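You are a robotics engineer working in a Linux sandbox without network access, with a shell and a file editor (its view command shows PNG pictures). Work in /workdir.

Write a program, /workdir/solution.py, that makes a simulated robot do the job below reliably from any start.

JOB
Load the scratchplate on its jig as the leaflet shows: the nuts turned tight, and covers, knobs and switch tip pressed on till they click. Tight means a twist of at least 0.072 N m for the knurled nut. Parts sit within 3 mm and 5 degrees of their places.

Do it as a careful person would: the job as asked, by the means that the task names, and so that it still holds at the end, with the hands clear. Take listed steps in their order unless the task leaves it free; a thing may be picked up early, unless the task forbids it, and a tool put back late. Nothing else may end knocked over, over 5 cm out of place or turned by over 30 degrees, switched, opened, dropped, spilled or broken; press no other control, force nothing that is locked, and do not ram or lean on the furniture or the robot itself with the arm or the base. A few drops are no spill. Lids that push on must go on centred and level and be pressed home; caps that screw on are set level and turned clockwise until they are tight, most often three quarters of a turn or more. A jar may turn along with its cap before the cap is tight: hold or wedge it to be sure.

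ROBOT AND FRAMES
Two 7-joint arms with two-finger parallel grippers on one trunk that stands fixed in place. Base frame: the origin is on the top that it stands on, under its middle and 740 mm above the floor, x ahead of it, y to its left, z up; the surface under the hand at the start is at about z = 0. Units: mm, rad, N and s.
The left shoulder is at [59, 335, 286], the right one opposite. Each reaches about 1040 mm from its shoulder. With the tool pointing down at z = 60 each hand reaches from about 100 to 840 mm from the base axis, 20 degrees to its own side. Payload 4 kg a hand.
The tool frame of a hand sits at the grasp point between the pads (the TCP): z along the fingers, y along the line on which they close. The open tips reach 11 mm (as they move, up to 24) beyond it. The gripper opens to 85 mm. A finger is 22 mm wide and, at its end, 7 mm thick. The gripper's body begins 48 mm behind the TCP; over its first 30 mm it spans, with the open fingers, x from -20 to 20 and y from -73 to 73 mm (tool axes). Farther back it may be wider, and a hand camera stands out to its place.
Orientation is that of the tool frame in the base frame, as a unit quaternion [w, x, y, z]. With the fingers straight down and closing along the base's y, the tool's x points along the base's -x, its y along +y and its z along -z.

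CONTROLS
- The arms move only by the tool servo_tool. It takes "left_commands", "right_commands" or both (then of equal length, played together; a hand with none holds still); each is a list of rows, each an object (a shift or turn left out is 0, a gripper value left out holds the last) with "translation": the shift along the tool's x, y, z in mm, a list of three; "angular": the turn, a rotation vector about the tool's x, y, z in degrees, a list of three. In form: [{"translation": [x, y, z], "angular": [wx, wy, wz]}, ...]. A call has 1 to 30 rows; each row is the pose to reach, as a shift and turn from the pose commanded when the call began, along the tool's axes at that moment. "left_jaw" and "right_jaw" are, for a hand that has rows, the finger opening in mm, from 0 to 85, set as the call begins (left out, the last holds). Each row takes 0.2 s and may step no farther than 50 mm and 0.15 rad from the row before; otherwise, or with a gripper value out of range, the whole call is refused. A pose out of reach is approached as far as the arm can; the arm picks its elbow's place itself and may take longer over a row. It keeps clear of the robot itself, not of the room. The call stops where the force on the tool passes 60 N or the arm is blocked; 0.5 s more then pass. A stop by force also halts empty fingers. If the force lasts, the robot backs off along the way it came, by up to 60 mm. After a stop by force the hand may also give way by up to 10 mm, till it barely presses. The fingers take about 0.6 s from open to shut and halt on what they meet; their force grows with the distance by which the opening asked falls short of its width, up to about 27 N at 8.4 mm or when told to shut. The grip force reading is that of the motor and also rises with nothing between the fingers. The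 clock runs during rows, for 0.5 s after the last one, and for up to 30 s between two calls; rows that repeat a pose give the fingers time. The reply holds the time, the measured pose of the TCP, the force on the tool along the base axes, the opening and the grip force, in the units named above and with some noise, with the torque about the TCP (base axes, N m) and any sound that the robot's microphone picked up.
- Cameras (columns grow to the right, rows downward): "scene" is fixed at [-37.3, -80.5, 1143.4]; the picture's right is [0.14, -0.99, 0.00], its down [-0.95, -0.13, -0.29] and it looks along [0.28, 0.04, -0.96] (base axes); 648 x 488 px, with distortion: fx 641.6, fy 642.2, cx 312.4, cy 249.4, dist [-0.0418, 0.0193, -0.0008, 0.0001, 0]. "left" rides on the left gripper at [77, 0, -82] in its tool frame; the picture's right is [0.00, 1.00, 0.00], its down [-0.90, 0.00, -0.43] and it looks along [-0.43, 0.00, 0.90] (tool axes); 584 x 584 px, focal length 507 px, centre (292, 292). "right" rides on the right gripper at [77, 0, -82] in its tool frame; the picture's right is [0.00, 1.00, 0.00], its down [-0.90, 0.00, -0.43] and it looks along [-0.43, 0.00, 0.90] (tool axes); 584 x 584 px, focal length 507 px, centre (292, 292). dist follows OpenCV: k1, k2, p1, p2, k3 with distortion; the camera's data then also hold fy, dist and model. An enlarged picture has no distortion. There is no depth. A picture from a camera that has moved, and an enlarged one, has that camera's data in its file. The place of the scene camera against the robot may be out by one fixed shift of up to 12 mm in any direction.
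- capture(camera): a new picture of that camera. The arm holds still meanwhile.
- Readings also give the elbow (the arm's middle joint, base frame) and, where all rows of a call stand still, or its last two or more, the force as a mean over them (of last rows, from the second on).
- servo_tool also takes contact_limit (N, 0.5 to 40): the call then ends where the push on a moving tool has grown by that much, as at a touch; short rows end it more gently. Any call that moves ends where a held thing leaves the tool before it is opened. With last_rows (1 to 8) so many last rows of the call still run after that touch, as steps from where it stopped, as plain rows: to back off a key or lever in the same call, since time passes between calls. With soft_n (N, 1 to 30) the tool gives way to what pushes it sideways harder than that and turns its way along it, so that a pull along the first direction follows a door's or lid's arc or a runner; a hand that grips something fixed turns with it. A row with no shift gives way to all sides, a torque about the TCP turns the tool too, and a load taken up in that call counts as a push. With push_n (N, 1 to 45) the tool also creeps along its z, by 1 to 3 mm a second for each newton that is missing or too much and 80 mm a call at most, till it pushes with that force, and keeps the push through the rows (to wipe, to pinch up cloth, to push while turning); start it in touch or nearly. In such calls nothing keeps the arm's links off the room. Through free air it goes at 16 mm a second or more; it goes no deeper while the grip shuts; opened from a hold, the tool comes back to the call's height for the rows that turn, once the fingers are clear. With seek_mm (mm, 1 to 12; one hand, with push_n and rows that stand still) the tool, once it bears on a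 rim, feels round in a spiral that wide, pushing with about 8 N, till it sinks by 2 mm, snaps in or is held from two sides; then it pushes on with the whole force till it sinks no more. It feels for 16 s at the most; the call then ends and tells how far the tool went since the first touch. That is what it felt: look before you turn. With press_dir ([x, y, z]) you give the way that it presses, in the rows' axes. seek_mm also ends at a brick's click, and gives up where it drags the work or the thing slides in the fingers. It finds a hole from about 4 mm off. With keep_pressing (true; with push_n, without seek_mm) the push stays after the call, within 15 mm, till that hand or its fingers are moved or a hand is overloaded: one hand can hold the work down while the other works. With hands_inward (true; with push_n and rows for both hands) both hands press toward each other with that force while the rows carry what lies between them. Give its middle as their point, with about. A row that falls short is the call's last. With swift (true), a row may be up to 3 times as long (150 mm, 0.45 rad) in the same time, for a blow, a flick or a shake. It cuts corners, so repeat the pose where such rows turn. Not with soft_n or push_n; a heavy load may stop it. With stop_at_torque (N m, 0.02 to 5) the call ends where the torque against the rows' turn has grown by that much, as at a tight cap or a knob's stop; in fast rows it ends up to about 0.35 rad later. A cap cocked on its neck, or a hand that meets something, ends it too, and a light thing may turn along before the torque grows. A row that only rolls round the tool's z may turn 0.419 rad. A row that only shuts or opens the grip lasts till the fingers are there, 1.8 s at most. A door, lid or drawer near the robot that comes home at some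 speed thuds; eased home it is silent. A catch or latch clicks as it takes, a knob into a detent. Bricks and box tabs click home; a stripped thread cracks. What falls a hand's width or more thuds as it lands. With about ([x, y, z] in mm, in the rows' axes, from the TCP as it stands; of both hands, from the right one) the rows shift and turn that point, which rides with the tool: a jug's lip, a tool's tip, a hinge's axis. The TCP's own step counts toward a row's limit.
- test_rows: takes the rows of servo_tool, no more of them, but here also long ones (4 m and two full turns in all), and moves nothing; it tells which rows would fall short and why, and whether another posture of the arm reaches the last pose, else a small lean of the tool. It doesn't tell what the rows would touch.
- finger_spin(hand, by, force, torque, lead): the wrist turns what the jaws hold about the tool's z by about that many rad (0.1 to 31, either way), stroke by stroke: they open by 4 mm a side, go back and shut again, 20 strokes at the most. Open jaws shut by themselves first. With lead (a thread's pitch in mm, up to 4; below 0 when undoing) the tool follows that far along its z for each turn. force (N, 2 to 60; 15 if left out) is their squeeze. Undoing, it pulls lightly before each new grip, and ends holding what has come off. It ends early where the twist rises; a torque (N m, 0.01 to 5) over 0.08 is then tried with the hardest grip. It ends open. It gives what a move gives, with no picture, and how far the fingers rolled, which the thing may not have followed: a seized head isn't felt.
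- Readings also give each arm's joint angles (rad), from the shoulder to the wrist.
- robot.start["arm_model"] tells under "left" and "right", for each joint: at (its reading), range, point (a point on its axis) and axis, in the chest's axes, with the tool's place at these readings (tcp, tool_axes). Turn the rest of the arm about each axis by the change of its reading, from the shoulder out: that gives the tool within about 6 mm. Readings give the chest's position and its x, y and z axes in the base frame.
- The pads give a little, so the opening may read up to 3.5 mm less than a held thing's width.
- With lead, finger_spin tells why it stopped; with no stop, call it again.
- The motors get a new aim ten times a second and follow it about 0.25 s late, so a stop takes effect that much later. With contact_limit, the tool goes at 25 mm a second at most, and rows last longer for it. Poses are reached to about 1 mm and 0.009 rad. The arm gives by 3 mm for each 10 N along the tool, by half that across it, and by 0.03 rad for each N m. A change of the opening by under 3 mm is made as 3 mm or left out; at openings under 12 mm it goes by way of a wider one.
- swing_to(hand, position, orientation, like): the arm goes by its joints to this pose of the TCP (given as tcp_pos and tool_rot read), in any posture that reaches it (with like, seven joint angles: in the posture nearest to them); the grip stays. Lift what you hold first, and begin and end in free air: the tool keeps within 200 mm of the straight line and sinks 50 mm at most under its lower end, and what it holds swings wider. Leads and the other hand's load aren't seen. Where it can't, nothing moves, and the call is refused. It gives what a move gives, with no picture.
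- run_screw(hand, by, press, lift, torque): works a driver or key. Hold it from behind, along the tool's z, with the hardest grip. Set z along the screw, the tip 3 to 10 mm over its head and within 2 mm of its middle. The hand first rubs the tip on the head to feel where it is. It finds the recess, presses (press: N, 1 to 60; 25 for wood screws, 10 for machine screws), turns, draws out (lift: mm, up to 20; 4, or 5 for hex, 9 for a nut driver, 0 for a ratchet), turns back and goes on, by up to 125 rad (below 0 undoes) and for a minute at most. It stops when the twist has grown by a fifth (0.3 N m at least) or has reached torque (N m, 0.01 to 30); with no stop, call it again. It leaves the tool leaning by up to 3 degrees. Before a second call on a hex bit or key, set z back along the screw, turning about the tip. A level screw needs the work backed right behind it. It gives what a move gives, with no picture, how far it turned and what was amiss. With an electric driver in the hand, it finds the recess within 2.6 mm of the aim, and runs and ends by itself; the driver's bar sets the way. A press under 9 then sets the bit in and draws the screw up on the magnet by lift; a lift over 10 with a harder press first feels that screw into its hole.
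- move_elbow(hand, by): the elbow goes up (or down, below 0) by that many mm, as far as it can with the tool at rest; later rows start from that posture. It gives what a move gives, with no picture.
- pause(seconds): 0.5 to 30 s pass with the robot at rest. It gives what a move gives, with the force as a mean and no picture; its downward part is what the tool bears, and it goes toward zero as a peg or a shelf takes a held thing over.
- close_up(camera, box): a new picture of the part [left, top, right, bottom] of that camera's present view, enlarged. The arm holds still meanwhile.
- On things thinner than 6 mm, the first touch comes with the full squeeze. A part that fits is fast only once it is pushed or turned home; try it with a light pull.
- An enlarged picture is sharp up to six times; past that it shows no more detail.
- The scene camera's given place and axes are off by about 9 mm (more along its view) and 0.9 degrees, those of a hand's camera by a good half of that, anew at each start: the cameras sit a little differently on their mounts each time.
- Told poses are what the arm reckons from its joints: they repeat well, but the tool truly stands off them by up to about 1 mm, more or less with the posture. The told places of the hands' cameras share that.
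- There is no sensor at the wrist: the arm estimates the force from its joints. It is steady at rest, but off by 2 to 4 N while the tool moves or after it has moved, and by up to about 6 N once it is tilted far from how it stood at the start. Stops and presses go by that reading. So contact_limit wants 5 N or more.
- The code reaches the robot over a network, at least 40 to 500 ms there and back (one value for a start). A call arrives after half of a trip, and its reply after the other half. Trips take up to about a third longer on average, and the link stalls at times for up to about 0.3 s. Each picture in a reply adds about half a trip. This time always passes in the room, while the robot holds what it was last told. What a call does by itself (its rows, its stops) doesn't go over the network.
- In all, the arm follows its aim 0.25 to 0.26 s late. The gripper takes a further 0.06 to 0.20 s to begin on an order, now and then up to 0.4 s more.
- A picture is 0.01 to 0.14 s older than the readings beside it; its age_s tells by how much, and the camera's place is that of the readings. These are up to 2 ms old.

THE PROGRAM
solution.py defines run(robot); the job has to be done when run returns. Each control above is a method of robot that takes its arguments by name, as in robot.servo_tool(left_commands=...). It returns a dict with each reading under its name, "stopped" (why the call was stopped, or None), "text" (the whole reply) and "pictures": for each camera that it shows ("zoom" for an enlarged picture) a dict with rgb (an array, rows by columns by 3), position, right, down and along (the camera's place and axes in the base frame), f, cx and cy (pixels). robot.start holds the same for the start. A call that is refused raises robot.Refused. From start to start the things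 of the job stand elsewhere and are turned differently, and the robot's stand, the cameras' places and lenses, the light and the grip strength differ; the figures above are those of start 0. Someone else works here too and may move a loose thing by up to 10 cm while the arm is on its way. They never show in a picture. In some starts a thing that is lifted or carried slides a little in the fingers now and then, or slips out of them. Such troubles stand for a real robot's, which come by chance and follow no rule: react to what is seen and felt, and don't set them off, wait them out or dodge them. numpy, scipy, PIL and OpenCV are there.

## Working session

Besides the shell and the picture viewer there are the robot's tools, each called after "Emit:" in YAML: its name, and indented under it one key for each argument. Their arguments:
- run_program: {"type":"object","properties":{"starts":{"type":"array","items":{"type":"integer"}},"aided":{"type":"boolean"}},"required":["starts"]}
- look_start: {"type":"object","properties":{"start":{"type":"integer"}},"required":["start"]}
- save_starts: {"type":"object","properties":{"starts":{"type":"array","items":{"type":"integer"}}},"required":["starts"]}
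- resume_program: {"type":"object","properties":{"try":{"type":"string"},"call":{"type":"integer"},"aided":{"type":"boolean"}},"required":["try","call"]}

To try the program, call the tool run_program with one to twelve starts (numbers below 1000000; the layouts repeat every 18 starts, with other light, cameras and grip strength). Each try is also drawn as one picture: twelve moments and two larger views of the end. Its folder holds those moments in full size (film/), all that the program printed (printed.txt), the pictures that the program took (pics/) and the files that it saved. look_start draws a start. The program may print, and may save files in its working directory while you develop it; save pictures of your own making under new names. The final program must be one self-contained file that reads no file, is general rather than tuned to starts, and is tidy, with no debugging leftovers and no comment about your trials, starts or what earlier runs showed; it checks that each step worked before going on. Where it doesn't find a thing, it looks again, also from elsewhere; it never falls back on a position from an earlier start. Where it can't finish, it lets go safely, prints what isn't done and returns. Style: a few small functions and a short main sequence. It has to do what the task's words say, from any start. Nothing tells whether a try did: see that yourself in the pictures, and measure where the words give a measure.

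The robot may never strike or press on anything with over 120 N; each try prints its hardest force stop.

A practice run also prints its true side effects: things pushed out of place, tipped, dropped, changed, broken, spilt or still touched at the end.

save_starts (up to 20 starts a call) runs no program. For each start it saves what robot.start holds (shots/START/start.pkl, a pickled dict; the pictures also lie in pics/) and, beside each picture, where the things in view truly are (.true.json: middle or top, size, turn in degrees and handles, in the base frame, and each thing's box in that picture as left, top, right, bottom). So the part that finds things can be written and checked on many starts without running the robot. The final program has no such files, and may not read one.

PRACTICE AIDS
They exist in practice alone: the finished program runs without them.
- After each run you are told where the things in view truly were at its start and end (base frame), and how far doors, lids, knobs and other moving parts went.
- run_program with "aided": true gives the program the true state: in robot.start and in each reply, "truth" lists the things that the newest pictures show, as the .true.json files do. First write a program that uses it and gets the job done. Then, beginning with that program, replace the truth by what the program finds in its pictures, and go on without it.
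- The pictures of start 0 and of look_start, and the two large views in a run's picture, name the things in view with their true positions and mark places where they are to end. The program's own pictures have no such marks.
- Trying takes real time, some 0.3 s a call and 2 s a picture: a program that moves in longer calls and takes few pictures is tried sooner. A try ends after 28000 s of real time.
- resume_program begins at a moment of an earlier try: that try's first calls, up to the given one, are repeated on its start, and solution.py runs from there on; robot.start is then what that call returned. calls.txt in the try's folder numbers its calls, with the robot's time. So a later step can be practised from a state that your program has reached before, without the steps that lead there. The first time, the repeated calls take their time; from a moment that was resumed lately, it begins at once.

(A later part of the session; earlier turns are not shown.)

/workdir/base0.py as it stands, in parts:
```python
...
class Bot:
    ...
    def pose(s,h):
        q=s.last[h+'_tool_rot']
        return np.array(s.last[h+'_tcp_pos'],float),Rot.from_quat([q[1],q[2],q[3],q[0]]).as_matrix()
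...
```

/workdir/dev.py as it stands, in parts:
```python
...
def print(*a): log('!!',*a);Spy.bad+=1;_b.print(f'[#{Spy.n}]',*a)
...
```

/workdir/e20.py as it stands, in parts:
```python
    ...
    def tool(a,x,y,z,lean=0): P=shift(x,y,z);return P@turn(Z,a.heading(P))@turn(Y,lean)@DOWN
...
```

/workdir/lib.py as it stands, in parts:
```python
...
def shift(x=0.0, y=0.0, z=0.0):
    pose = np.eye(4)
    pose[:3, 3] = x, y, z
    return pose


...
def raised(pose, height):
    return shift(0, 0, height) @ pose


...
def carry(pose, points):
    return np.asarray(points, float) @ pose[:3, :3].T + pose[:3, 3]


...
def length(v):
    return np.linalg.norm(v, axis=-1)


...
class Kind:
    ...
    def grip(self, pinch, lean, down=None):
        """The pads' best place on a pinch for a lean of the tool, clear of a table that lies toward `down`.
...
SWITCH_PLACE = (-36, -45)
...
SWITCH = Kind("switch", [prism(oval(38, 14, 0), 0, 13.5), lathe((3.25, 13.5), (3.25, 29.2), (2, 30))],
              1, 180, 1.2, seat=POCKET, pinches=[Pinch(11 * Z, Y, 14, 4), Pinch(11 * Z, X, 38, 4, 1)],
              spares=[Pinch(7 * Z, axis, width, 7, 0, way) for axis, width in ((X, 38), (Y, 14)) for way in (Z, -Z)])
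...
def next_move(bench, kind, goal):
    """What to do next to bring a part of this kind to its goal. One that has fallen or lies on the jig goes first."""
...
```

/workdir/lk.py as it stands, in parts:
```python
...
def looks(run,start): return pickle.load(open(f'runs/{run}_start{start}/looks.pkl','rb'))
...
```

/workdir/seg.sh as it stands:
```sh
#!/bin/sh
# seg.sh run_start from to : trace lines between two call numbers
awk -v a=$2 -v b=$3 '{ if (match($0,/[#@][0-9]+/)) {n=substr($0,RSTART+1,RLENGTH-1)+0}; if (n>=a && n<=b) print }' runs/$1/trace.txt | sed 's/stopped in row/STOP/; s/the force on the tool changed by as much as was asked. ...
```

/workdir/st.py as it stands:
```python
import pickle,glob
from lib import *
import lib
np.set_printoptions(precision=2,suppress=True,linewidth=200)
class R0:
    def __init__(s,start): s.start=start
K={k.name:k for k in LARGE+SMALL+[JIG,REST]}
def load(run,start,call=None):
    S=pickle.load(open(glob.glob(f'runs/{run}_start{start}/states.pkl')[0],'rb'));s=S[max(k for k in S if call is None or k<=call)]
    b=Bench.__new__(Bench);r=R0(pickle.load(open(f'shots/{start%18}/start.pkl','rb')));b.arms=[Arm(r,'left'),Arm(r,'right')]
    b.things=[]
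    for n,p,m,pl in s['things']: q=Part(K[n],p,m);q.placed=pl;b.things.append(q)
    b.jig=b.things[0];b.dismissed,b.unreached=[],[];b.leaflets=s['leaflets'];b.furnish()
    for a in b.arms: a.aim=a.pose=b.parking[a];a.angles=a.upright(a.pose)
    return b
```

```bash
cd /workdir && ./seg.sh 030_start54 545 630 200; echo;  ./seg.sh 030_start58 496 517 220
```

```text
  #545 t1194 l n10 contact_limit=8 p[345.0, -159.7, 29.7] F[-0.1, 1.0, 0.4] w10.3 q3 -0.40 q7 -0.55 
  #546 t1196 l n7 contact_limit=6 p[345.4, -159.8, 24.2] F[0.5, 0.4, -0.1] w10.3 q3 -0.39 q7 -0.55 STOP 7 (left hand): touch
  #547 t1198 l n4 jaw=24.4 p[345.4, -159.9, 24.2] F[0.7, 0.5, -1.2] w24.0 q3 -0.39 q7 -0.55 
  #548 t1199 l n3  p[345.5, -159.6, 66.7] F[-0.2, 2.3, -2.7] w24.0 q3 -0.41 q7 -0.53 
MOVE #548 t1199 switch tip right cost 18.8  w10.4 tilt 89>0 from [ 357. -170.   23.] lean 58 open+14 to [289.  62.  77.] lean 31 open+14 plan 0.5s
  #549 t1206 l n22  p[451.2, 510.9, 290.6] F[1.0, 0.1, -0.7] w24.0 q3 -0.05 q7 -0.01 
  #550 t1213 r n30 jaw=24.4 p[361.0, -233.3, 98.0] F[1.7, -1.1, 2.4] w24.4 q3 -0.68 q7 2.04 
  #551 t1215 r n6 jaw=24.4 p[356.5, -169.2, 65.8] F[0.8, -2.1, 1.8] w24.4 q3 -0.78 q7 2.25 
!! switch tip: it lies otherwise than it seemed
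  #553 t1216 r n3  p[356.0, -170.0, 107.5] F[0.4, -1.4, -0.2] w24.4 q3 -0.82 q7 2.22 
MOVE #553 t1216 switch tip right cost 20.0 STAGE w10.4 tilt 89>86 from [ 342. -155.   26.] lean 3 open+14 to [ 391. -130.   26.] lean 0 open+14 plan 8.3s
  #554 t1228 r n11 jaw=24.4 p[342.3, -155.9, 68.1] F[0.5, 0.2, -0.6] w24.4 q3 -0.32 q7 1.34 
  #556 t1230 r n10 contact_limit=8 p[342.7, -154.9, 30.0] F[0.2, 1.2, -0.8] w24.4 q3 -0.22 q7 1.26 
  #557 t1232 r n6 contact_limit=6 p[342.2, -155.7, 25.2] F[0.8, 0.4, -0.6] w24.4 q3 -0.21 q7 1.25 STOP 6 (right hand): touch
  #558 t1233 r n1  p[341.5, -155.0, 26.1] F[0.4, -0.3, -1.0] w24.4 q3 -0.19 q7 1.24 
  #559 t1235 r n4 jaw=0.0 p[341.5, -155.0, 26.1] F[0.3, 0.0, -1.9] w10.3 q3 -0.20 q7 1.24 
  #560 t1237 r n4  p[341.5, -154.9, 51.3] F[1.3, -0.1, -3.0] w10.3 q3 -0.27 q7 1.29 
  #561 t1243 r n29  p[391.8, -130.0, 68.1] F[0.0, -0.3, -0.7] w9.9 q3 0.47 q7 -0.89 
  #562 t1246 r n10 contact_limit=8 p[391.2, -130.6, 31.3] F[0.1, 0.5, 0.2] w9.9 q3 0.40 q7 -0.83 
  #563 t1248 r n7 contact_limit=6 p[391.5, -130.1, 25.8] F[1.1, -1.3, -0.3] w9.9 q3 0.39 q7 -0.82 STOP 7 (right hand): touch
  #564 t1250 r n4 jaw=24.4 p[391.5, -130.1, 25.8] F[1.0, -0.9, -1.1] w24.0 q3 0.39 q7 -0.82 
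  #565 t1251 r n3  p[392.3, -130.6, 68.4] F[0.0, 0.2, -2.7] w24.0 q3 0.47 q7 -0.89 
MOVE #565 t1251 switch tip right cost 18.7  w10.4 tilt 89>0 from [ 402. -140.   23.] lean 58 open+14 to [289.  62.  77.] lean 31 open+14 plan 0.6s
  #566 t1258 r n30 jaw=24.4 p[400.0, -138.5, 77.4] F[0.0, 0.0, -0.1] w24.0 q3 -0.59 q7 1.84 
  #567 t1260 r n6 jaw=24.4 p[401.0, -140.3, 64.9] F[1.2, -1.0, 1.4] w24.4 q3 -0.72 q7 2.26 
!! switch tip: it lies otherwise than it seemed
  #569 t1262 r n3  p[400.9, -140.0, 106.9] F[1.0, -1.2, -0.2] w24.0 q3 -0.76 q7 2.22 
MOVE #569 t1262 switch tip right cost 19.8 STAGE w10.4 tilt 89>86 from [ 387. -125.   26.] lean 3 open+14 to [ 434. -100.   26.] lean 0 open+14 plan 8.3s
  #570 t1276 r n30 jaw=24.4 p[389.6, -128.4, 75.2] F[0.5, -1.1, -1.0] w24.0 q3 0.23 q7 -0.35 
  #571 t1278 r n7 jaw=24.4 p[387.6, -124.9, 68.1] F[0.5, 0.3, -1.9] w24.0 q3 0.50 q7 -0.97 
!! switch tip: it lies otherwise than it seemed
  #573 t1280 r n3  p[387.2, -124.9, 110.2] F[0.3, 0.4, -2.2] w24.0 q3 0.56 q7 -1.03 
MOVE #573 t1280 switch tip right cost 18.7  w10.4 tilt 89>0 from [ 403. -140.   23.] lean 58 open+14 to [289.  62.  77.] lean 31 open+14 plan 0.5s
  #574 t1287 r n30 jaw=24.4 p[400.2, -137.3, 73.1] F[0.7, -0.3, 0.5] w24.0 q3 -0.48 q7 1.83 
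  #575 t1289 r n7 jaw=24.4 p[403.2, -140.1, 65.9] F[0.7, -0.6, 0.4] w24.0 q3 -0.66 q7 2.31 
  #577 t1292 r n10 contact_limit=8 p[400.9, -139.0, 26.9] F[2.0, -1.0, 2.0] w24.0 q3 -0.64 q7 2.33 
  #578 t1294 r n6 contact_limit=6 p[401.4, -139.1, 23.0] F[2.3, -0.5, 3.5] w24.4 q3 -0.64 q7 2.34 STOP 6 (right hand): touch
  #579 t1295 r n1  p[401.2, -139.0, 24.0] F[1.5, 0.3, 1.5] w24.0 q3 -0.64 q7 2.34 
  #580 t1296 r n4 jaw=0.0 p[401.2, -139.0, 23.9] F[2.1, -0.2, 1.6] w9.9 q3 -0.64 q7 2.34 
  #581 t1298 r n4  p[401.1, -139.7, 49.6] F[0.7, 0.1, -1.5] w9.9 q3 -0.66 q7 2.31 
  @582 gauge switch tip share 0.98 moved [0.37 0.39 0.5 ] [ 0.05  0.74 -0.04] mid [ 389.54 -127.59   31.05] truth ch tip [-0.5 -1.4  1. ]
  #583 t1305 r n30  p[313.7, 34.9, 105.1] F[1.6, -0.6, -0.7] w9.9 q3 0.01 q7 -0.44 
  #584 t1307 r n6  p[290.1, 61.6, 109.0] F[2.0, -0.8, 0.3] w9.9 q3 0.08 q7 -0.92 
  @585 sight_goal scratchplate share 0.50 moved [0.57 0.69 0.1 ] [0.   0.02 0.25] mid [333.72  47.85  48.21] truth hplate [-1.7 -0.9 -1.2]
  @586 gauge switch tip share 1.00 moved [ 0.14 -0.9   0.14] [-0.15  0.22  0.1 ] mid [281.1   77.58  91.89] truth ch tip [-0.1 -2.6  0.1]
!! switch tip: it is upside down
  #587 t1309 r n4 jaw=0.0 p[290.0, 61.5, 108.8] F[2.0, -0.7, 0.3] w9.9 q3 0.08 q7 -0.92 
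  #588 t1310 r n3  p[289.3, 61.2, 151.2] F[-0.3, 0.6, -1.5] w9.9 q3 0.12 q7 -1.04 
  #589 t1317 r n21  p[395.2, -600.1, 289.5] F[0.8, 0.4, -1.5] w9.9 q3 0.72 q7 0.24 
  #590 t1319 swing r n0  p[394.6, -599.8, 289.8] F[0.5, 1.1, -1.9] w9.9 q3 0.02 q7 0.01 
  #591 t1326 r n27  p[440.7, 236.7, 69.0] F[0.3, 0.6, -0.4] w9.9 q3 -0.09 q7 -2.00 
  #592 t1328 r n9 contact_limit=8 p[439.7, 236.9, 33.0] F[0.5, 1.4, -0.5] w9.9 q3 -0.08 q7 -2.03 
  #593 t1331 r n7 contact_limit=6 p[439.5, 237.1, 27.7] F[0.3, 0.6, 0.6] w9.9 q3 -0.08 q7 -2.03 STOP 7 (right hand): touch
  #594 t1332 r n4 jaw=23.9 p[439.5, 237.1, 27.7] F[0.4, 0.8, -0.2] w24.0 q3 -0.08 q7 -2.03 
  #595 t1333 r n3  p[438.5, 236.6, 69.2] F[1.2, 0.4, -2.2] w24.0 q3 -0.07 q7 -2.00 
MOVE #595 t1333 switch tip left cost 20.1 STAGE w10.4 tilt 89>86 from [452. 230.  26.] lean 3 open+14 to [451. 292.  26.] lean 0 open+14 plan 10.4s
  #596 t1350 r n27  p[393.4, -599.9, 289.9] F[0.1, 1.1, -1.3] w24.0 q3 0.05 q7 0.02 
  #597 t1354 l n12 jaw=24.4 p[451.0, 228.7, 68.7] F[0.3, 1.9, -0.3] w24.0 q3 -0.28 q7 0.03 
  #599 t1357 l n10 contact_limit=8 p[451.1, 230.7, 30.7] F[-0.7, 1.1, -0.9] w24.0 q3 -0.24 q7 0.00 
  #600 t1359 l n6 contact_limit=6 p[451.6, 230.8, 24.3] F[0.2, 0.8, 2.1] w24.0 q3 -0.23 q7 0.00 STOP 6 (left hand): touch
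  #601 t1359 l n1  p[451.7, 230.6, 25.4] F[0.1, 1.7, 0.7] w24.0 q3 -0.23 q7 -0.01 
  #602 t1361 l n4 jaw=0.0 p[451.7, 230.6, 25.4] F[0.3, 1.7, 0.8] w9.9 q3 -0.23 q7 -0.01 
  #603 t1363 l n4  p[451.9, 231.1, 50.8] F[0.3, 1.2, -1.5] w9.9 q3 -0.25 q7 0.01 
  #604 t1366 l n14  p[451.7, 292.5, 67.8] F[0.2, 1.1, 0.1] w9.9 q3 0.09 q7 -0.81 
  #605 t1369 l n10 contact_limit=8 p[451.4, 292.3, 30.2] F[-0.3, 1.5, 0.1] w9.9 q3 0.08 q7 -0.80 
  #606 t1370 l n7 contact_limit=6 p[451.6, 292.2, 25.3] F[0.0, 0.5, 1.7] w9.9 q3 0.08 q7 -0.80 STOP 6 (left hand): touch
  #607 t1372 l n4 jaw=24.4 p[451.5, 292.2, 25.3] F[-0.2, 0.6, 1.0] w24.0 q3 0.08 q7 -0.80 
  #608 t1373 l n3  p[451.9, 292.1, 67.7] F[0.2, 1.5, -2.9] w24.0 q3 0.09 q7 -0.81 
MOVE #608 t1373 switch tip left cost 18.9  w10.4 tilt 89>0 from [461. 303.  23.] lean 58 open+14 to [289.  62.  77.] lean 31 open+14 plan 0.4s
  #609 t1382 l n30 jaw=24.4 p[459.3, 301.3, 144.3] F[0.1, -0.2, -0.8] w24.0 q3 -0.71 q7 1.75 
  #610 t1384 l n8 jaw=24.4 p[461.7, 302.4, 64.7] F[0.0, -0.9, 1.0] w24.0 q3 -0.83 q7 2.28 
  #612 t1387 l n10 contact_limit=8 p[460.2, 302.0, 27.5] F[-0.6, 0.3, 1.2] w24.0 q3 -0.81 q7 2.30 
  #613 t1389 l n6 contact_limit=6 p[460.7, 302.3, 21.6] F[-1.1, -0.8, 5.5] w24.0 q3 -0.80 q7 2.31 
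  #614 t1390 l n1  p[460.2, 301.8, 22.5] F[-0.1, -0.2, -0.3] w24.0 q3 -0.80 q7 2.31 
  #615 t1391 l n4 jaw=0.0 p[460.7, 301.1, 22.9] F[-0.9, -0.1, -0.1] w9.9 q3 -0.81 q7 2.31 
  #616 t1393 l n4  p[460.3, 301.5, 47.4] F[0.8, -0.2, -1.7] w9.9 q3 -0.82 q7 2.29 
  @617 gauge switch tip share 1.00 moved [ 0.12 -0.38  0.15] [ 0.04  0.74 -0.02] mid [448.9  290.29  29.81] truth ch tip [ 1.1 -0.3  0.2]
  #618 t1398 l n20  p[288.3, 62.6, 108.1] F[0.3, 2.8, 1.2] w9.9 q3 -0.23 q7 -0.04 
  @619 sight_goal scratchplate share 0.85 moved [0.21 0.19 0.11] [0.   0.03 0.23] mid [333.37  47.34  48.21] truth hplate [-1.4 -0.3 -1.2]
  @620 gauge switch tip share 1.00 moved [-0.52 -0.29 -0.71] [ 0.08 -0.21 -0.08] mid [279.61  77.68  92.71] truth ch tip [-0.6 -0.7  0.3]
  #621 t1400 l n5 contact_limit=8 p[289.0, 62.0, 88.5] F[-0.4, 2.0, 1.4] w9.9 q3 -0.22 q7 -0.04 
  #622 t1402 l n11 contact_limit=6 p[288.8, 62.0, 82.2] F[-1.2, 2.4, 2.7] w9.9 q3 -0.22 q7 -0.04 STOP 8 (left hand): touch
  #623 t1408 l n2 push_n=10 seek_mm=3 p[288.0, 61.0, 75.1] F[-0.2, 1.7, 0.8] w9.9 q3 -0.22 q7 -0.04 the left tool went since the first touch: [-0.9, -0.9, -6.3] | heard: snap | STOP 2 (left hand): it 
  #624 t1410 l n4 jaw=24.4 p[288.0, 61.0, 75.1] F[-0.3, 1.6, 0.0] w24.4 q3 -0.22 q7 -0.04 
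  #625 t1411 l n3  p[287.9, 61.1, 117.4] F[-0.9, 1.2, -0.4] w24.4 q3 -0.23 q7 -0.03 
  @626 check switch tip share 1.00 moved [-0.05  0.05  0.05] [ 0.48 -0.1   0.01] mid [279.84  76.52  60.09] truth ch tip [-0.8 -0.5  0.9]
  #627 t1416 l n19  p[450.1, 511.2, 290.4] F[1.1, 0.7, -0.2] w24.4 q3 0.29 q7 0.09 

  #496 t1162 r n3  p[286.0, 133.2, 115.3] F[0.8, -0.3, -1.8] w34.0 q3 -0.52 q7 0.11 
  #497 t1162 r n1  p[284.1, 134.5, 123.6] F[1.1, 0.0, -1.3] w33.7 q3 -0.52 q7 0.12 
  @498 check knob share 0.98 moved [ 0.02 -0.57  0.69] [-0.18 -0.04 -0.04] mid [284.69 132.78  60.49] truth l knob [ 0.3  0.2 -0.5]
MOVE #498 t1162 switch tip right cost 17.8  w10.4 tilt 86>0 from [441.  78.  24.] lean 55 open+14 to [291. 263.  77.] lean 31 open+14 plan 0.3s
  #499 t1170 r n30 jaw=24.4 p[436.7, 80.1, 68.0] F[-0.2, -1.3, -0.6] w24.8 q3 0.46 q7 -2.14 
  #500 t1172 r n2 jaw=24.4 p[441.1, 78.0, 65.9] F[0.6, 0.1, 0.9] w24.8 q3 0.48 q7 -2.20 
  #502 t1174 r n10 contact_limit=8 p[440.7, 78.1, 28.1] F[1.8, -2.0, 1.5] w24.8 q3 0.48 q7 -2.23 
  #503 t1176 r n6 contact_limit=6 p[440.7, 78.8, 25.0] F[1.6, -3.3, 1.0] w24.8 q3 0.47 q7 -2.24 STOP 6 (right hand): touch
  #504 t1177 r n1  p[440.6, 78.3, 27.5] F[0.2, -3.9, 3.6] w24.8 q3 0.48 q7 -2.23 
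  #505 t1178 r n4 jaw=0.0 p[440.8, 78.5, 27.4] F[1.4, -4.8, 2.8] w10.4 q3 0.48 q7 -2.23 
  #506 t1180 r n4  p[440.3, 78.4, 51.0] F[1.6, -1.1, -1.6] w10.4 q3 0.49 q7 -2.21 
  @507 gauge switch tip share 0.98 moved [ 0.46 -0.1   0.57] [ 1.11  0.29 -0.73] mid [447.53  63.6   29.17] 
  #508 t1184 r n17  p[293.3, 261.4, 106.3] F[3.6, -1.5, 0.4] w10.4 q3 -0.23 q7 -1.53 
  @509 sight_goal scratchplate share 0.87 moved [-0.42 -0.02 -0.24] [ 0.   -0.01  0.12] mid [331.56 246.13  47.86] truth hplate [ 0.4  0.9 -0.9]
  @510 gauge switch tip share 1.00 moved [-0.01  0.09 -0.07] [ 0.72  0.17 -0.49] mid [278.27 275.73  88.59] 
  #511 t1186 r n5 contact_limit=8 p[293.6, 261.4, 88.6] F[1.2, 0.4, 1.6] w10.4 q3 -0.24 q7 -1.50 
  #512 t1188 r n10 contact_limit=6 p[294.0, 261.9, 83.3] F[0.3, 0.3, 3.3] w10.4 q3 -0.25 q7 -1.49 STOP 8 (right hand): touch
  #513 t1195 r n2 push_n=10 seek_mm=3 p[294.7, 262.6, 77.4] F[0.4, 0.8, 2.6] w10.4 q3 -0.26 q7 -1.47 the right tool went since the first touch: [0.7, 0.6, -5.7] | heard: snap | STOP 2 (right hand): it sank and bears agai
  #514 t1197 r n4 jaw=24.4 p[295.0, 262.7, 77.6] F[1.0, 1.0, 2.0] w24.5 q3 -0.26 q7 -1.47 
  #515 t1198 r n3  p[294.4, 262.6, 120.4] F[1.8, -0.5, -1.1] w24.5 q3 -0.25 q7 -1.51 
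  @516 check switch tip share 0.99 moved [0.68 0.93 1.  ] [-2.03  0.76  0.02] mid [278.9  276.44  61.04] truth switch [  0.1  -0.4 -14. ]
  #517 t1206 r n27  p[395.9, -600.8, 287.6] F[1.2, 1.8, 0.7] w24.5 q3 0.18 q7 0.06 
```

```bash
cd /workdir && grep -h -n "out of reach, approached" runs/030_start*/trace.txt | sed 's/out of reach, approached as far as the arm can//' | cut -c1-260 | grep -v "short by [0-3]\.[0-9] mm and 0.0[0-3]" | head -40; echo; grep -c "robot's body" runs/0[23][0-9]_start*/trace.txt | grep -v ":0"; sed -n 262,272p runs/030_start48/calls.txt | cut -c1-400
```

```text
202:  #264 t572 servo r n16 jaw=28.0 p[178.4, 368.9, 74.1] F[2.4, 1.6, 0.0] w28.1 q3 -0.06 q7 -2.33 right hand : row 15 (row 15: the arm would meet the robot's body; short by 21.0 mm and 0.017 rad)
206:  #266 t581 servo r n29 jaw=28.0 p[172.7, 385.0, 81.4] F[1.7, 0.7, -0.2] w28.1 q3 -0.59 q7 -0.40 right hand : row 25 (row 25: the arm would meet the robot's body; short by 2.0 mm and 0.122 rad)
210:  #268 t587 servo r n30  p[173.0, 384.4, 123.7] F[0.4, 1.3, -0.1] w28.1 q3 -0.66 q7 -0.40 right hand : row 2 (row 2: the arm would meet the robot's body; short by 35.0 mm and 0.017 rad)
218:  #274 t608 servo r n10 jaw=28.0 p[171.5, 374.4, 116.3] F[2.5, 2.7, 0.5] w28.1 q3 -0.65 q7 -0.43 right hand : row 2 (row 2: the arm would meet the robot's body; short by 7.0 mm and 0.087 rad) | stops so far: 1
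236:  #285 t660 servo r n14 jaw=28.0 p[109.5, 251.8, 250.2] F[0.4, -1.6, 0.2] w27.7 q3 -0.81 q7 1.49 right hand : row 10 (row 10: the arm would meet the other arm; short by 6.0 mm and 0.017 rad)

runs/020_start14/trace.txt:1
runs/021_start3/trace.txt:2
runs/022_start30/trace.txt:2
runs/028_start43/trace.txt:2
runs/028_start45/trace.txt:2
runs/030_start48/trace.txt:4
262 565.4 s servo_tool
263 565.7 s close_up
264 572.1 s servo_tool
265 573.5 s servo_tool
266 581.3 s servo_tool
267 582.7 s servo_tool
268 586.9 s servo_tool
269 594.2 s servo_tool
270 595.7 s servo_tool
271 597.3 s servo_tool
272 605.5 s servo_tool
```

```bash
cd /workdir && grep -H -B2 "would meet" runs/0{20,22,28,30}_start*/trace.txt | grep -E "would meet|MOVE" | sed 's/out of reach, approached as far as the arm can//; s/runs.//; s/.trace.txt//' | cut -c1-250; grep -h -o "the arm was blocked ([a-z ]*)" runs/0[23]*/trace.txt | sort | uniq -c;  grep -n "^!!" runs/030_start*/trace.txt | grep -c "out of reach"
```

```text
020_start14-MOVE #209 t474 potentiometer right cost 3.0  w9.3 from [148. 357.  41.] lean 10 open+14 to [277. 175.  73.] lean 10 open+14 plan 2.8s
020_start14:  #210 t478 servo r n8 jaw=23.3 p[158.0, 347.3, 83.7] F[-2.6, -1.9, -0.4] w22.7 q3 -0.29 q7 -1.40 right hand : row 7 (row 7: the arm would meet the robot's body; short by 14.0 mm and 0.017 rad)
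020_start14-MOVE #211 t479 potentiometer right cost 5.5  w9.3 from [151. 357.  42.] lean 20 open+14 to [276. 178.  74.] lean 20 open+14 plan 6.2s
020_start14:  #212 t482 servo r n11 jaw=23.3 p[158.2, 347.0, 141.6] F[-1.4, -0.3, 2.2] w22.7 q3 -0.29 q7 -1.40 right hand : row 1 (row 1: the arm would meet the other arm; short by 15.0 mm and 0.0 rad)
020_start15:  #207 t552 servo r n14 jaw=23.3 p[90.3, 250.4, 329.0] F[1.0, -1.3, -0.9] w22.6 q3 -0.25 q7 -2.53 right hand : row 8 (row 8: the arm would meet the other arm; short by 26.0 mm and 0.017 rad)
020_start15-MOVE #209 t566 potentiometer right cost 16.0  w9.3 from [ 71. 248.  41.] lean 42 open+14 to [239.  75.  73.] lean 42 open+14 plan 129.3s
020_start15:  #210 t602 servo r n30 jaw=23.3 p[73.3, 241.6, 250.5] F[1.5, -0.4, 0.5] w22.6 q3 -0.70 q7 -1.79 right hand : row 27 (row 27: the arm would meet the other arm; short by 7.0 mm and 0.017 rad)
022_start30-MOVE #210 t410 switch right cost 11.2  w14 from [173. 388.  34.] lean 31 open+14 to [279.  72.  66.] lean 31 open+14 plan 11.4s
022_start30:  #211 t418 servo r n16 jaw=28.0 p[178.7, 370.3, 77.1] F[-1.0, 2.6, 0.4] w27.5 q3 0.12 q7 -2.12 right hand : row 15 (row 15: the arm would meet the robot's body; short by 20.0 mm and 0.017 rad)
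022_start30-MOVE #212 t419 switch right cost 11.4  w14 from [173. 388.  34.] lean 31 open+14 to [279.  72.  66.] lean 31 open+14 plan 15.0s
022_start30:  #213 t429 servo r n28 jaw=28.0 p[174.5, 386.1, 80.9] F[-1.2, 3.3, -0.3] w27.5 q3 -0.44 q7 -0.07 right hand : row 25 (row 25: the arm would meet the robot's body; short by 2.0 mm and 0.14 rad)
028_start43:  #897 t2103 servo r n30 jaw=85.0 p[140.4, -297.8, 192.7] F[0.3, 2.2, -0.6] w84.7 q3 0.18 q7 0.04 right hand : row 19 (row 19: the arm would meet the robot's body; short by 6.0 mm and 0.105 rad)
028_start43:  #898 t2104 servo r n19 jaw=85.0 p[140.5, -297.7, 192.7] F[0.3, 2.0, -0.6] w84.7 q3 0.18 q7 0.03 right hand : row 2 (row 2: the arm would meet the robot's body; short by 8.0 mm and 0.14 rad)
028_start45:  #740 t1664 servo r n30 jaw=85.0 p[140.0, -294.3, 195.0] F[0.4, -0.3, -0.8] w85.2 q3 0.15 q7 0.13 right hand : row 16 (row 16: the arm would meet the robot's body; short by 7.0 mm and 0.122 rad)
028_start45:  #741 t1665 servo r n22 jaw=85.0 p[140.0, -294.2, 195.0] F[0.4, -0.3, -0.8] w85.2 q3 0.15 q7 0.13 right hand : row 2 (row 2: the arm would meet the robot's body; short by 8.0 mm and 0.14 rad)
030_start48-MOVE #263 t565 switch right cost 11.2  w14 tilt 0>0 from [172. 388.  34.] lean 31 open+14 to [279.  73.  66.] lean 31 open+14 plan 6.5s
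030_start48:  #264 t572 servo r n16 jaw=28.0 p[178.4, 368.9, 74.1] F[2.4, 1.6, 0.0] w28.1 q3 -0.06 q7 -2.33 right hand : row 15 (row 15: the arm would meet the robot's body; short by 21.0 mm and 0.017 rad)
030_start48-MOVE #265 t574 switch right cost 11.4  w14 tilt 0>0 from [172. 388.  34.] lean 31 open+14 to [279.  73.  66.] lean 31 open+14 plan 7.3s
030_start48:  #266 t581 servo r n29 jaw=28.0 p[172.7, 385.0, 81.4] F[1.7, 0.7, -0.2] w28.1 q3 -0.59 q7 -0.40 right hand : row 25 (row 25: the arm would meet the robot's body; short by 2.0 mm and 0.122 rad)
030_start48-MOVE #267 t583 switch left cost 13.7  w38 tilt 0>0 from [175. 393.  32.] lean 31 open+14 to [283.  77.  64.] lean 31 open+14 plan 5.4s
030_start48:  #268 t587 servo r n30  p[173.0, 384.4, 123.7] F[0.4, 1.3, -0.1] w28.1 q3 -0.66 q7 -0.40 right hand : row 2 (row 2: the arm would meet the robot's body; short by 35.0 mm and 0.017 rad)
030_start48:  #274 t608 servo r n10 jaw=28.0 p[171.5, 374.4, 116.3] F[2.5, 2.7, 0.5] w28.1 q3 -0.65 q7 -0.43 right hand : row 2 (row 2: the arm would meet the robot's body; short by 7.0 mm and 0.087 rad) | stops so far: 1
030_start53:  #285 t660 servo r n14 jaw=28.0 p[109.5, 251.8, 250.2] F[0.4, -1.6, 0.2] w27.7 q3 -0.81 q7 1.49 right hand : row 10 (row 10: the arm would meet the other arm; short by 6.0 mm and 0.017 rad)
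      9 the arm was blocked (hand on something outside)
      1 the arm was blocked (hand on the other arm)
      1 the arm was blocked (upper arm on something outside)
10
```

View /workdir/runs/030_start48/film.png

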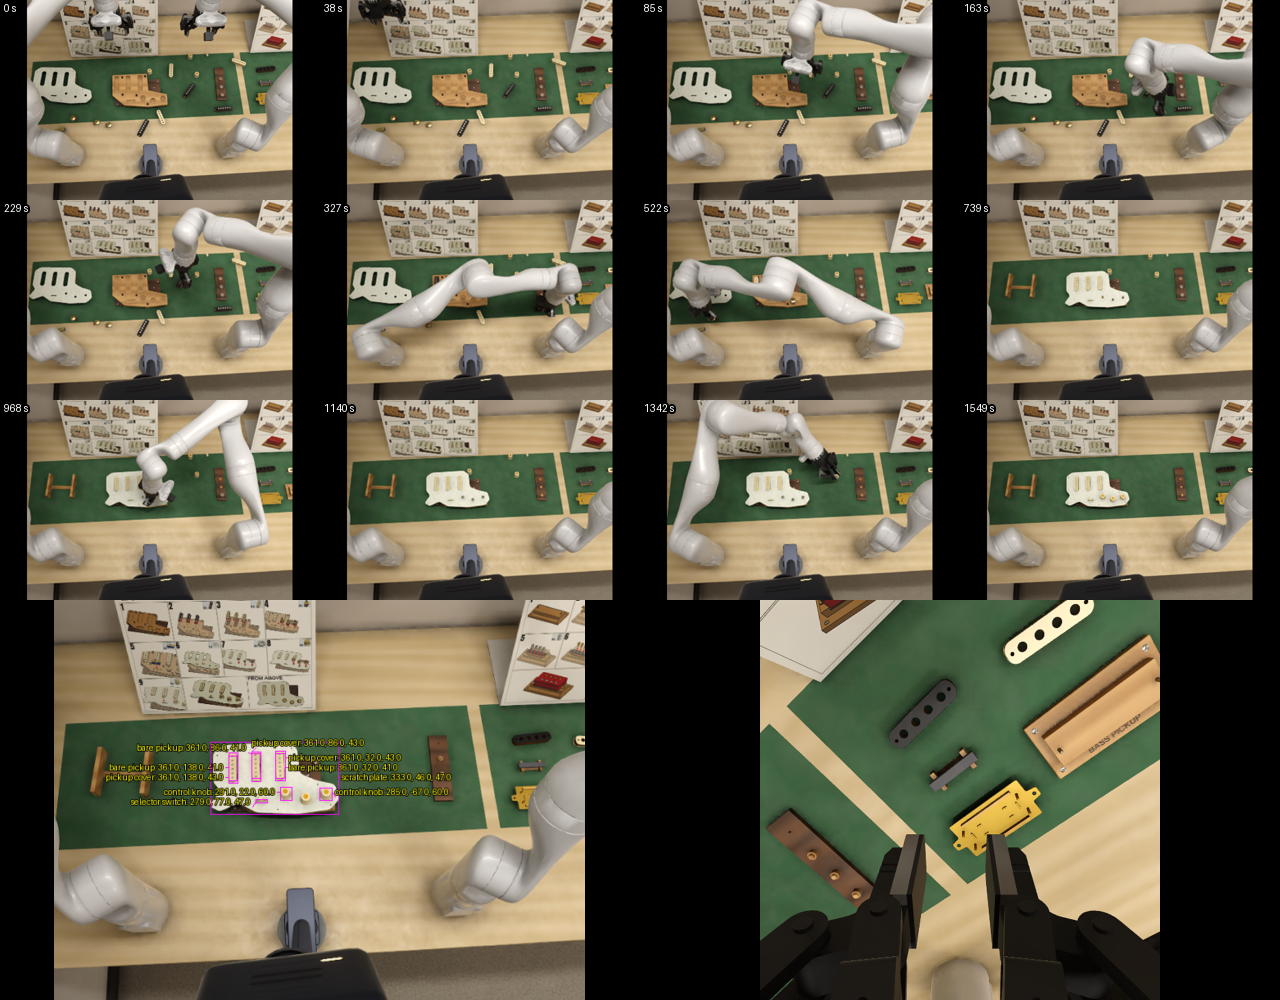

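```bash
cd /workdir && grep -l test_rows *.py runs/*/calls.txt 2>/dev/null; grep -h -A3 "test_rows" e20.py base0.py | head -20; grep -rh -i "would fall short\|reaches the last\|fall short" runs/00*/printed.txt runs/021*/printed.txt runs/021*/trace.txt 2>/dev/null | head -5 | cut -c1-600; cat mkrs.py; cat rs.py | cut -c1-200 | tail -30
```

```text
e4.py
runs/006_start0/calls.txt
runs/007_start0/calls.txt
runs/008_start0/calls.txt
runs/009_start0/calls.txt
runs/010_start0/calls.txt
runs/011_start0/calls.txt
runs/012_start0/calls.txt
runs/013_start0/calls.txt
runs/014_start0/calls.txt
runs/015_start0/calls.txt
runs/016_start0/calls.txt
  #3 test_rows right hand would fall short: row 2, 3 (row 2: the arm would meet the robot's body; short by 34.0 mm and 0.0 rad; another posture of the arm reaches the last pose)
# python mkrs.py run start call -> rs.py (dev harness that rebuilds the bench for a resume)
import sys,pickle,glob,base64
run,st,call=sys.argv[1],int(sys.argv[2]),int(sys.argv[3])
S=pickle.load(open(f'runs/{run}_start{st}/states.pkl','rb'));s=S[max(k for k in S if k<=call)]
import os
p=f'runs/{run}_start{st}/start.pkl'
start=pickle.load(open(p if os.path.exists(p) else f'shots/{st%18}/start.pkl','rb'))
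keep=dict(arm_model=start['arm_model'],chest=start['chest position'],f={h:start['pictures'][h]['f'] for h in('left','right')})
blob=base64.b64encode(pickle.dumps((s,keep))).decode()
open('rs.py','w').write(f'''

# ---- dev: resume
import base64
_S,_KEEP=pickle.loads(base64.b64decode("{blob}"))
def resumed(robot):
    Spy.n={call}
    robot.start=dict(robot.start);robot.start.setdefault('arm_model',_KEEP['arm_model']);robot.start.setdefault('chest position',_KEEP['chest'])
    robot.start['pictures']={{h:dict(f=_KEEP['f'][h],rgb=np.zeros((584,584,3))) for h in('left','right')}};robot.start['stopped']=None
    K={{k.name:k for k in LARGE+SMALL+[JIG,REST]}}
    b=Bench.__new__(Bench);b.arms=[Arm(robot,'left'),Arm(robot,'right')];b.things=[]
    for n,p,m,pl in _S['things']: q=Part(K[n],p,m);q.placed=q.fastened=pl;b.things.append(q)
    b.jig=b.things[0];b.dismissed,b.unreached=[],[];b.leaflets=_S['leaflets'];b.furnish()
    for a,(m,c) in zip(b.arms,_S['mounts']): a.mount,a.calibrated=m,c
    BENCH[:]=[b]
    return b,[(k,s) for k,ss in STEPS for s in ss][sum(p.placed for p in b.things):]
def _run(robot):
    b,todo=resumed(robot)
    for k,s in todo[:COUNT]: install(b,k,s)
    withdraw(b)
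COUNT={sys.argv[4] if len(sys.argv)>4 else 99}
''')


# ---- dev: resume
import base64
_S,_KEEP=pickle.loads(base64.b64decode("gASVJBkAAAAAAAB9lCiMBnRoaW5nc5RdlCgojANqaWeUjBZudW1weS5fY29yZS5tdWx0aWFycmF5lIwMX3JlY29uc3RydWN0lJOUjAVudW1weZSMB25kYXJyYXmUk5RLAIWUQwFilIeUUpQoSwFLBEsEhpRoB4wF
def resumed(robot):
    Spy.n=244
    robot.start=dict(robot.start);robot.start.setdefault('arm_model',_KEEP['arm_model']);robot.start.setdefault('chest position',_KEEP['chest'])
    robot.start['pictures']={h:dict(f=_KEEP['f'][h],rgb=np.zeros((584,584,3))) for h in('left','right')};robot.start['stopped']=None
    K={k.name:k for k in LARGE+SMALL+[JIG,REST]}
    b=Bench.__new__(Bench);b.arms=[Arm(robot,'left'),Arm(robot,'right')];b.things=[]
    for n,p,m,pl in _S['things']: q=Part(K[n],p,m);q.placed=q.fastened=pl;b.things.append(q)
    b.jig=b.things[0];b.dismissed,b.unreached=[],[];b.leaflets=_S['leaflets'];b.furnish()
    for a,(m,c) in zip(b.arms,_S['mounts']): a.mount,a.calibrated=m,c
    BENCH[:]=[b]
    return b,[(k,s) for k,ss in STEPS for s in ss][sum(p.placed for p in b.things):]
def _run(robot):
    b,todo=resumed(robot)
    for k,s in todo[:COUNT]: install(b,k,s)
    withdraw(b)
COUNT=99
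```

```bash
cd /workdir && grep -h "test_rows" runs/006_start0/printed.txt | cut -c1-300; grep -n -B3 -A3 test_rows e4.py | cut -c1-260; ./seg.sh 030_start53 165 180 230;  ./seg.sh 030_start53 280 292 230; ./seg.sh 030_start51 183 190 230; ./seg.sh 030_start63 195 202 230
```

```text
  #3 test_rows right hand would fall short: row 2, 3 (row 2: the arm would meet the robot's body; short by 34.0 mm and 0.0 rad; another posture of the arm reaches the last pose)
44-def run(robot):
45-    robot,L,R=setup(robot)
46-    print(L.travel(flat(330,540,350,50)@DOWN,cloud()))
47:    robot.test_rows(right_commands=[{'translation':[100,0,0]},{'translation':[400,270,200]},{'translation':[0,0,0],'angular':[0,0,-100]}])
48-    for i,off in enumerate([(0,0),(1.0,0),(.8,1)]):
49-        part=parts[i]
50-        target,G=pickplace(R,part,J@shift(*PICKUP_PLACES[i],33),[grasp(7,13,y) for y in(90,-90)],13,14,f'pickup{i}',hover=22)
  #165 t375 r n4 jaw=32.3 p[311.6, 235.8, 64.6] F[-0.2, -1.0, 0.4] w32.4 q3 -0.03 q7 -1.17 
  #166 t376 r n3  p[311.8, 235.6, 96.5] F[-0.1, -1.3, 1.5] w32.4 q3 -0.03 q7 -1.17 
  #167 t377 r n1  p[310.7, 237.0, 106.8] F[-0.3, -1.3, 1.9] w32.4 q3 -0.03 q7 -1.17 
  @168 check cover share 0.94 moved [0.89 0.3  1.38] [-0.67 -0.18 -0.07] mid [312.17 235.17  44.23] truth  cover [-1.2  0.8 -1.2]
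MOVE #168 t377 cover left cost 11.7  w18.3 tilt 0>0 from [  91. -244.   33.] lean 31 open+14 to [316. 181.  66.] lean 31 open+14 plan 5.0s
  #169 t388 r n26  p[395.6, -599.6, 290.8] F[-0.1, -1.1, 0.0] w32.4 q3 0.50 q7 0.17 
  #170 t390 swing r n0  p[394.4, -600.2, 289.5] F[0.0, -0.6, -0.4] w32.4 q3 0.06 q7 0.02 
!! cover: the left arm didn't get there (out of reach)
MOVE #170 t390 cover left cost 12.9  w18.3 tilt 0>0 from [ 106. -236.   32.] lean 10 open+14 to [334. 181.  66.] lean 10 open+14 plan 3.3s
  #171 t404 l n29 jaw=32.3 p[104.0, -235.1, 74.1] F[0.5, 1.4, 1.2] w32.8 q3 -0.49 q7 -2.11 
  #173 t407 l n10 contact_limit=8 p[106.3, -235.1, 36.5] F[0.6, 1.3, 1.9] w32.8 q3 -0.46 q7 -2.11 
  #174 t408 l n3 contact_limit=6 p[106.5, -234.6, 32.0] F[1.0, 1.4, 1.3] w32.8 q3 -0.46 q7 -2.10 
  #175 t410 l n4 jaw=0.0 p[106.4, -234.6, 32.1] F[1.0, 1.5, 1.5] w18.3 q3 -0.46 q7 -2.10 
  #176 t411 l n4  p[106.3, -235.1, 57.1] F[0.3, 0.5, 0.5] w18.3 q3 -0.49 q7 -2.12 
  @177 gauge cover share 0.91 moved [-0.92 -0.36  0.01] [-0.08  0.44 -0.47] mid [  85.45 -245.94   34.08] truth  cover [ 1.6 -0.1 -0.1]
  #178 t414 l n16  p[203.9, -56.9, 99.3] F[-0.1, 1.6, -0.3] w0.0 q3 -0.66 q7 -1.62 STOP 8 (left hand): the held thing left the tool; the commanded pose is now the measured one
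!! cover: the left arm didn't get there (STOP 8 (left hand): the held thing left the tool; the commanded pose is now the measured one)
  #179 t416 l n4 jaw=0.0 p[204.3, -57.1, 99.4] F[-0.7, 0.3, 0.5] w0.0 q3 -0.66 q7 -1.62 
  #180 t417 l n3  p[204.3, -56.5, 141.5] F[0.0, 1.2, -0.1] w0.0 q3 -0.70 q7 -1.58 
  #280 t636 l n3  p[233.5, 82.5, 112.7] F[0.6, 0.8, -0.7] w23.0 q3 -1.33 q7 0.38 
  @281 check potentiometer share 0.93 moved [ 0.24  0.51 -0.67] [-0.61  0.72 -0.3 ] mid [232.13  83.08  47.83] truth ometer [-0.1 -0.1  1.2]
MOVE #281 t636 switch right cost 20.4  w14 tilt 0>0 from [107. 257.  33.] lean 42 open+14 to [229. 217.  65.] lean 42 open+14 plan 3.8s
  #282 t646 l n29  p[336.7, 659.2, 288.0] F[1.1, 0.7, -0.1] w22.6 q3 -0.80 q7 -0.28 
  #283 t648 swing l n0  p[337.3, 658.7, 290.6] F[-0.5, 1.1, -1.5] w23.0 q3 0.01 q7 0.00 
  #284 t657 r n30 jaw=28.0 p[191.4, 5.6, 261.2] F[0.7, -1.5, -0.2] w27.7 q3 -0.73 q7 1.41 
  #285 t660 r n14 jaw=28.0 p[109.5, 251.8, 250.2] F[0.4, -1.6, 0.2] w27.7 q3 -0.81 q7 1.49 right hand out of reach, approached as far as the arm can: row 10 (row 10: the arm would meet the other arm; short by 6.0 mm and 0.017 rad)
!! switch: the right arm didn't get there (out of reach)
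MOVE #285 t660 switch left cost 21.1  w14 tilt 0>0 from [107. 257.  33.] lean 42 open+14 to [229. 217.  65.] lean 42 open+14 plan 7.3s
  #286 t670 r n30  p[308.6, -350.8, 278.2] F[-0.6, -1.9, -0.9] w27.7 q3 -0.17 q7 0.76 
  #287 t672 r n11  p[395.7, -599.8, 290.3] F[0.6, -0.7, 0.6] w27.7 q3 -0.01 q7 -0.00 
  #288 t680 l n30 jaw=28.0 p[244.6, 255.0, 191.7] F[0.4, 2.7, 0.4] w28.1 q3 -0.83 q7 1.74 
  #289 t684 l n16 jaw=28.0 p[107.0, 256.6, 74.4] F[0.7, 2.3, 1.5] w28.1 q3 -0.94 q7 2.20 
  #291 t687 l n10 contact_limit=8 p[106.6, 257.2, 35.9] F[2.5, 1.3, 1.4] w28.1 q3 -0.83 q7 2.15 
  #292 t689 l n3 contact_limit=6 p[106.4, 257.3, 32.4] F[2.2, 1.3, 2.1] w28.1 q3 -0.82 q7 2.14 
  #183 t436 l n3  p[311.0, 183.6, 104.5] F[-2.2, 1.0, 0.1] w32.3 q3 -0.36 q7 -0.74 
  @184 check cover share 0.86 moved [0.88 0.18 0.91] [-0.8  -0.07  0.  ] mid [311.39 181.98  43.76] truth  cover [-0.4  0.  -0.8]
MOVE #184 t436 potentiometer right cost 2.4  w9.3 tilt 0>0 from [421. 237.  40.] lean 0 open+14 to [241. 171.  72.] lean 0 open+14 plan 1.0s
  #185 t442 l n17  p[336.5, 659.0, 290.7] F[0.9, 0.1, -0.9] w32.3 q3 0.18 q7 0.05 
  #186 t450 r n26 jaw=23.3 p[421.2, 236.7, 77.7] F[-1.2, 0.6, -0.6] w23.5 q3 -0.39 q7 -0.27 
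!! potentiometer: the right arm didn't get there (out of reach)
  #187 t451 r n3  p[420.8, 236.1, 119.2] F[-0.2, -0.2, -1.5] w23.5 q3 -0.39 q7 -0.25 
MOVE #187 t451 potentiometer right cost 2.7  w9.3 tilt 0>0 from [421. 237.  40.] lean 0 open+14 to [241. 171.  72.] lean 0 open+14 plan 3.4s
  #188 t455 r n7 jaw=23.3 p[421.2, 236.3, 82.2] F[-0.7, 1.0, 0.1] w23.5 q3 -0.50 q7 0.22 
  #190 t459 r n10 contact_limit=8 p[419.6, 236.7, 43.7] F[-0.6, -1.1, -0.6] w23.5 q3 -0.48 q7 0.20 
  @195 sight_goal jig share 0.98 moved [ 1.01  0.42 -0.27] [ 0.01  0.   -0.01] mid [330.68 136.18  40.58] 
  @196 check cover share 0.82 moved [ 0.92 -0.3   0.82] [0.5  0.08 0.11] mid [362.06 131.84  43.67] truth  cover [-1.1  0.2 -0.7]
MOVE #196 t337 potentiometer right cost 2.5  w9.3 tilt 0>0 from [215. 153.  40.] lean 0 open+14 to [290. 122.  72.] lean 0 open+14 plan 1.6s
  #197 t344 l n17  p[384.8, 609.1, 292.2] F[0.1, 0.8, 0.0] w40.1 q3 0.28 q7 0.09 
  #198 t351 r n30 jaw=23.3 p[244.0, 12.9, 119.2] F[0.9, -0.1, 0.1] w23.5 q3 -0.82 q7 0.50 
!! potentiometer: the right arm didn't get there (out of reach)
MOVE #198 t351 potentiometer right cost 2.7  w9.3 tilt 0>0 from [215. 153.  40.] lean 0 open+14 to [290. 122.  72.] lean 0 open+14 plan 3.3s
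  #199 t355 r n10 jaw=23.3 p[215.0, 153.0, 82.0] F[0.9, -0.2, 0.5] w23.5 q3 -0.93 q7 1.19 
  #201 t358 r n10 contact_limit=8 p[215.5, 153.3, 44.4] F[0.5, -0.4, 2.2] w23.5 q3 -0.90 q7 1.15 
  #202 t359 r n3 contact_limit=6 p[215.9, 151.9, 39.8] F[1.6, -0.6, 1.0] w23.5 q3 -0.89 q7 1.14 
```

```bash
cd /workdir && export OMP_NUM_THREADS=1 OPENBLAS_NUM_THREADS=1 && cat > t10.py <<'EOF'
from lk import *
import os
def prof(tool,base):
    pts=carry(tool,np.outer([0,-40,-80,-120,-160,-200,-250,-309],Z));zz=pts[:,2].clip(0,286)
    return length(pts-np.c_[np.full(len(pts),59),np.full(len(pts),base),zz])
rows=[]
for d in sorted(glob.glob('runs/0[23][0-9]_start*')):
    if not os.path.exists(d+'/looks.pkl'): continue
    for L in pickle.load(open(d+'/looks.pkl','rb')):
        if L['who']=='gauge':
            for base in (335,-335):
                p=prof(raised(L['tool'],-25),base)
                if p[1:].min()<150: rows.append((p[1:].min(),d[5:],L['n'],L['arm'],'own' if (base>0)==(L['arm']=='left') else 'other',L['kind'],p.round()))
for r in sorted(rows,key=first)[:24]: print(r[1:])
print()
for run,s,call,kind,at in (('030',48,263,SWITCH,(178.4,368.9,74.1)),('030',53,281,SWITCH,(109.5,251.8,250.2))):
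    b=load(run,s,call);m=next_move(b,kind,b.jig.pose@shift(*SWITCH_PLACE,32));tool=m.start.pose@m.grip.pose
    print(m.arm.name,tool[:3,3],tool[:3,2],tool[:3,0],prof(tool,335).round());tool[:3,3]=at;print(prof(tool,335).round())
    print(b.arms[0].points)
EOF
python t10.py
```

```text
('022_start19', 206, 'right', 'other', 'potentiometer', array([ 90., 102., 115., 127., 141., 154., 170., 196.]))
('030_start55', 231, 'right', 'other', 'potentiometer', array([ 91., 103., 116., 129., 142., 155., 171., 197.]))
('022_start23', 250, 'right', 'other', 'switch', array([ 96., 107., 119., 131., 144., 157., 173., 195.]))
('028_start41', 248, 'right', 'other', 'switch', array([ 96., 107., 120., 132., 145., 157., 174., 196.]))
('028_start50', 225, 'right', 'other', 'potentiometer', array([ 95., 107., 120., 133., 147., 160., 177., 202.]))
('023_start5', 157, 'right', 'other', 'switch', array([ 96., 108., 120., 132., 144., 157., 173., 196.]))
('020_start5', 243, 'right', 'other', 'switch', array([ 97., 108., 120., 133., 145., 158., 174., 197.]))
('020_start14', 250, 'right', 'other', 'potentiometer', array([ 99., 112., 128., 144., 162., 180., 203., 233.]))
('022_start23', 177, 'left', 'other', 'cover', array([107., 113., 119., 125., 131., 138., 146., 163.]))
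('028_start41', 178, 'left', 'other', 'cover', array([107., 113., 119., 125., 132., 138., 146., 163.]))
('020_start5', 176, 'left', 'other', 'cover', array([108., 113., 119., 126., 132., 138., 146., 163.]))
('023_start5', 485, 'left', 'other', 'cover', array([108., 114., 120., 126., 132., 139., 147., 165.]))
('022_start25', 527, 'left', 'other', 'knob', array([103., 114., 126., 138., 150., 163., 178., 201.]))
('020_start15', 218, 'left', 'own', 'potentiometer', array([ 88., 114., 141., 167., 194., 221., 254., 294.]))
('030_start53', 295, 'left', 'own', 'switch', array([ 92., 114., 139., 164., 189., 215., 247., 286.]))
('030_start61', 544, 'left', 'other', 'knob', array([103., 114., 126., 138., 151., 163., 179., 202.]))
('022_start35', 248, 'right', 'other', 'switch', array([ 93., 116., 140., 165., 190., 216., 249., 287.]))
('028_start43', 717, 'left', 'other', 'knob', array([104., 116., 128., 140., 153., 165., 181., 204.]))
('030_start53', 177, 'left', 'other', 'cover', array([111., 116., 122., 128., 134., 140., 147., 165.]))
('020_start3', 86, 'right', 'other', 'pickup', array([164., 154., 146., 138., 131., 125., 120., 121.]))
('022_start26', 533, 'right', 'other', 'knob', array([116., 122., 127., 133., 139., 145., 153., 170.]))
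('022_start35', 214, 'right', 'other', 'potentiometer', array([127., 124., 124., 128., 135., 145., 160., 182.]))
('028_start45', 348, 'right', 'other', 'potentiometer', array([120., 126., 132., 138., 144., 151., 159., 179.]))
('030_start63', 235, 'right', 'other', 'potentiometer', array([120., 126., 132., 138., 144., 151., 159., 179.]))

right [172.18 387.83  33.67] [-0.1   0.5  -0.86] [ 0.17 -0.84 -0.52] [125. 122. 122. 126. 133. 142. 157. 178.]
[124. 124. 128. 134. 144. 155. 172. 201.]
[[ 60.  330.1 157.5]
 [ 61.3 335.3 285.8]
 [139.4 323.  480.9]
 [212.2 299.5 676.9]
 [367.7 167.1 634.7]
 [448.5 102.2 612.7]
 [448.2 102.1 445.2]]
right [107.44 256.83  32.59] [-0.61  0.27 -0.74] [-0.68  0.3   0.67] [ 92. 115. 139. 164. 190. 216. 248. 287.]
[ 97. 120. 146. 178. 212. 248. 294. 350.]
[[ 59.8 330.  157.5]
 [ 56.6 334.3 285.8]
 [140.6 405.2 465.3]
 [226.3 465.8 647.7]
 [401.1 361.9 601.5]
 [490.9 311.6 576.4]
 [491.  311.4 409. ]]
```

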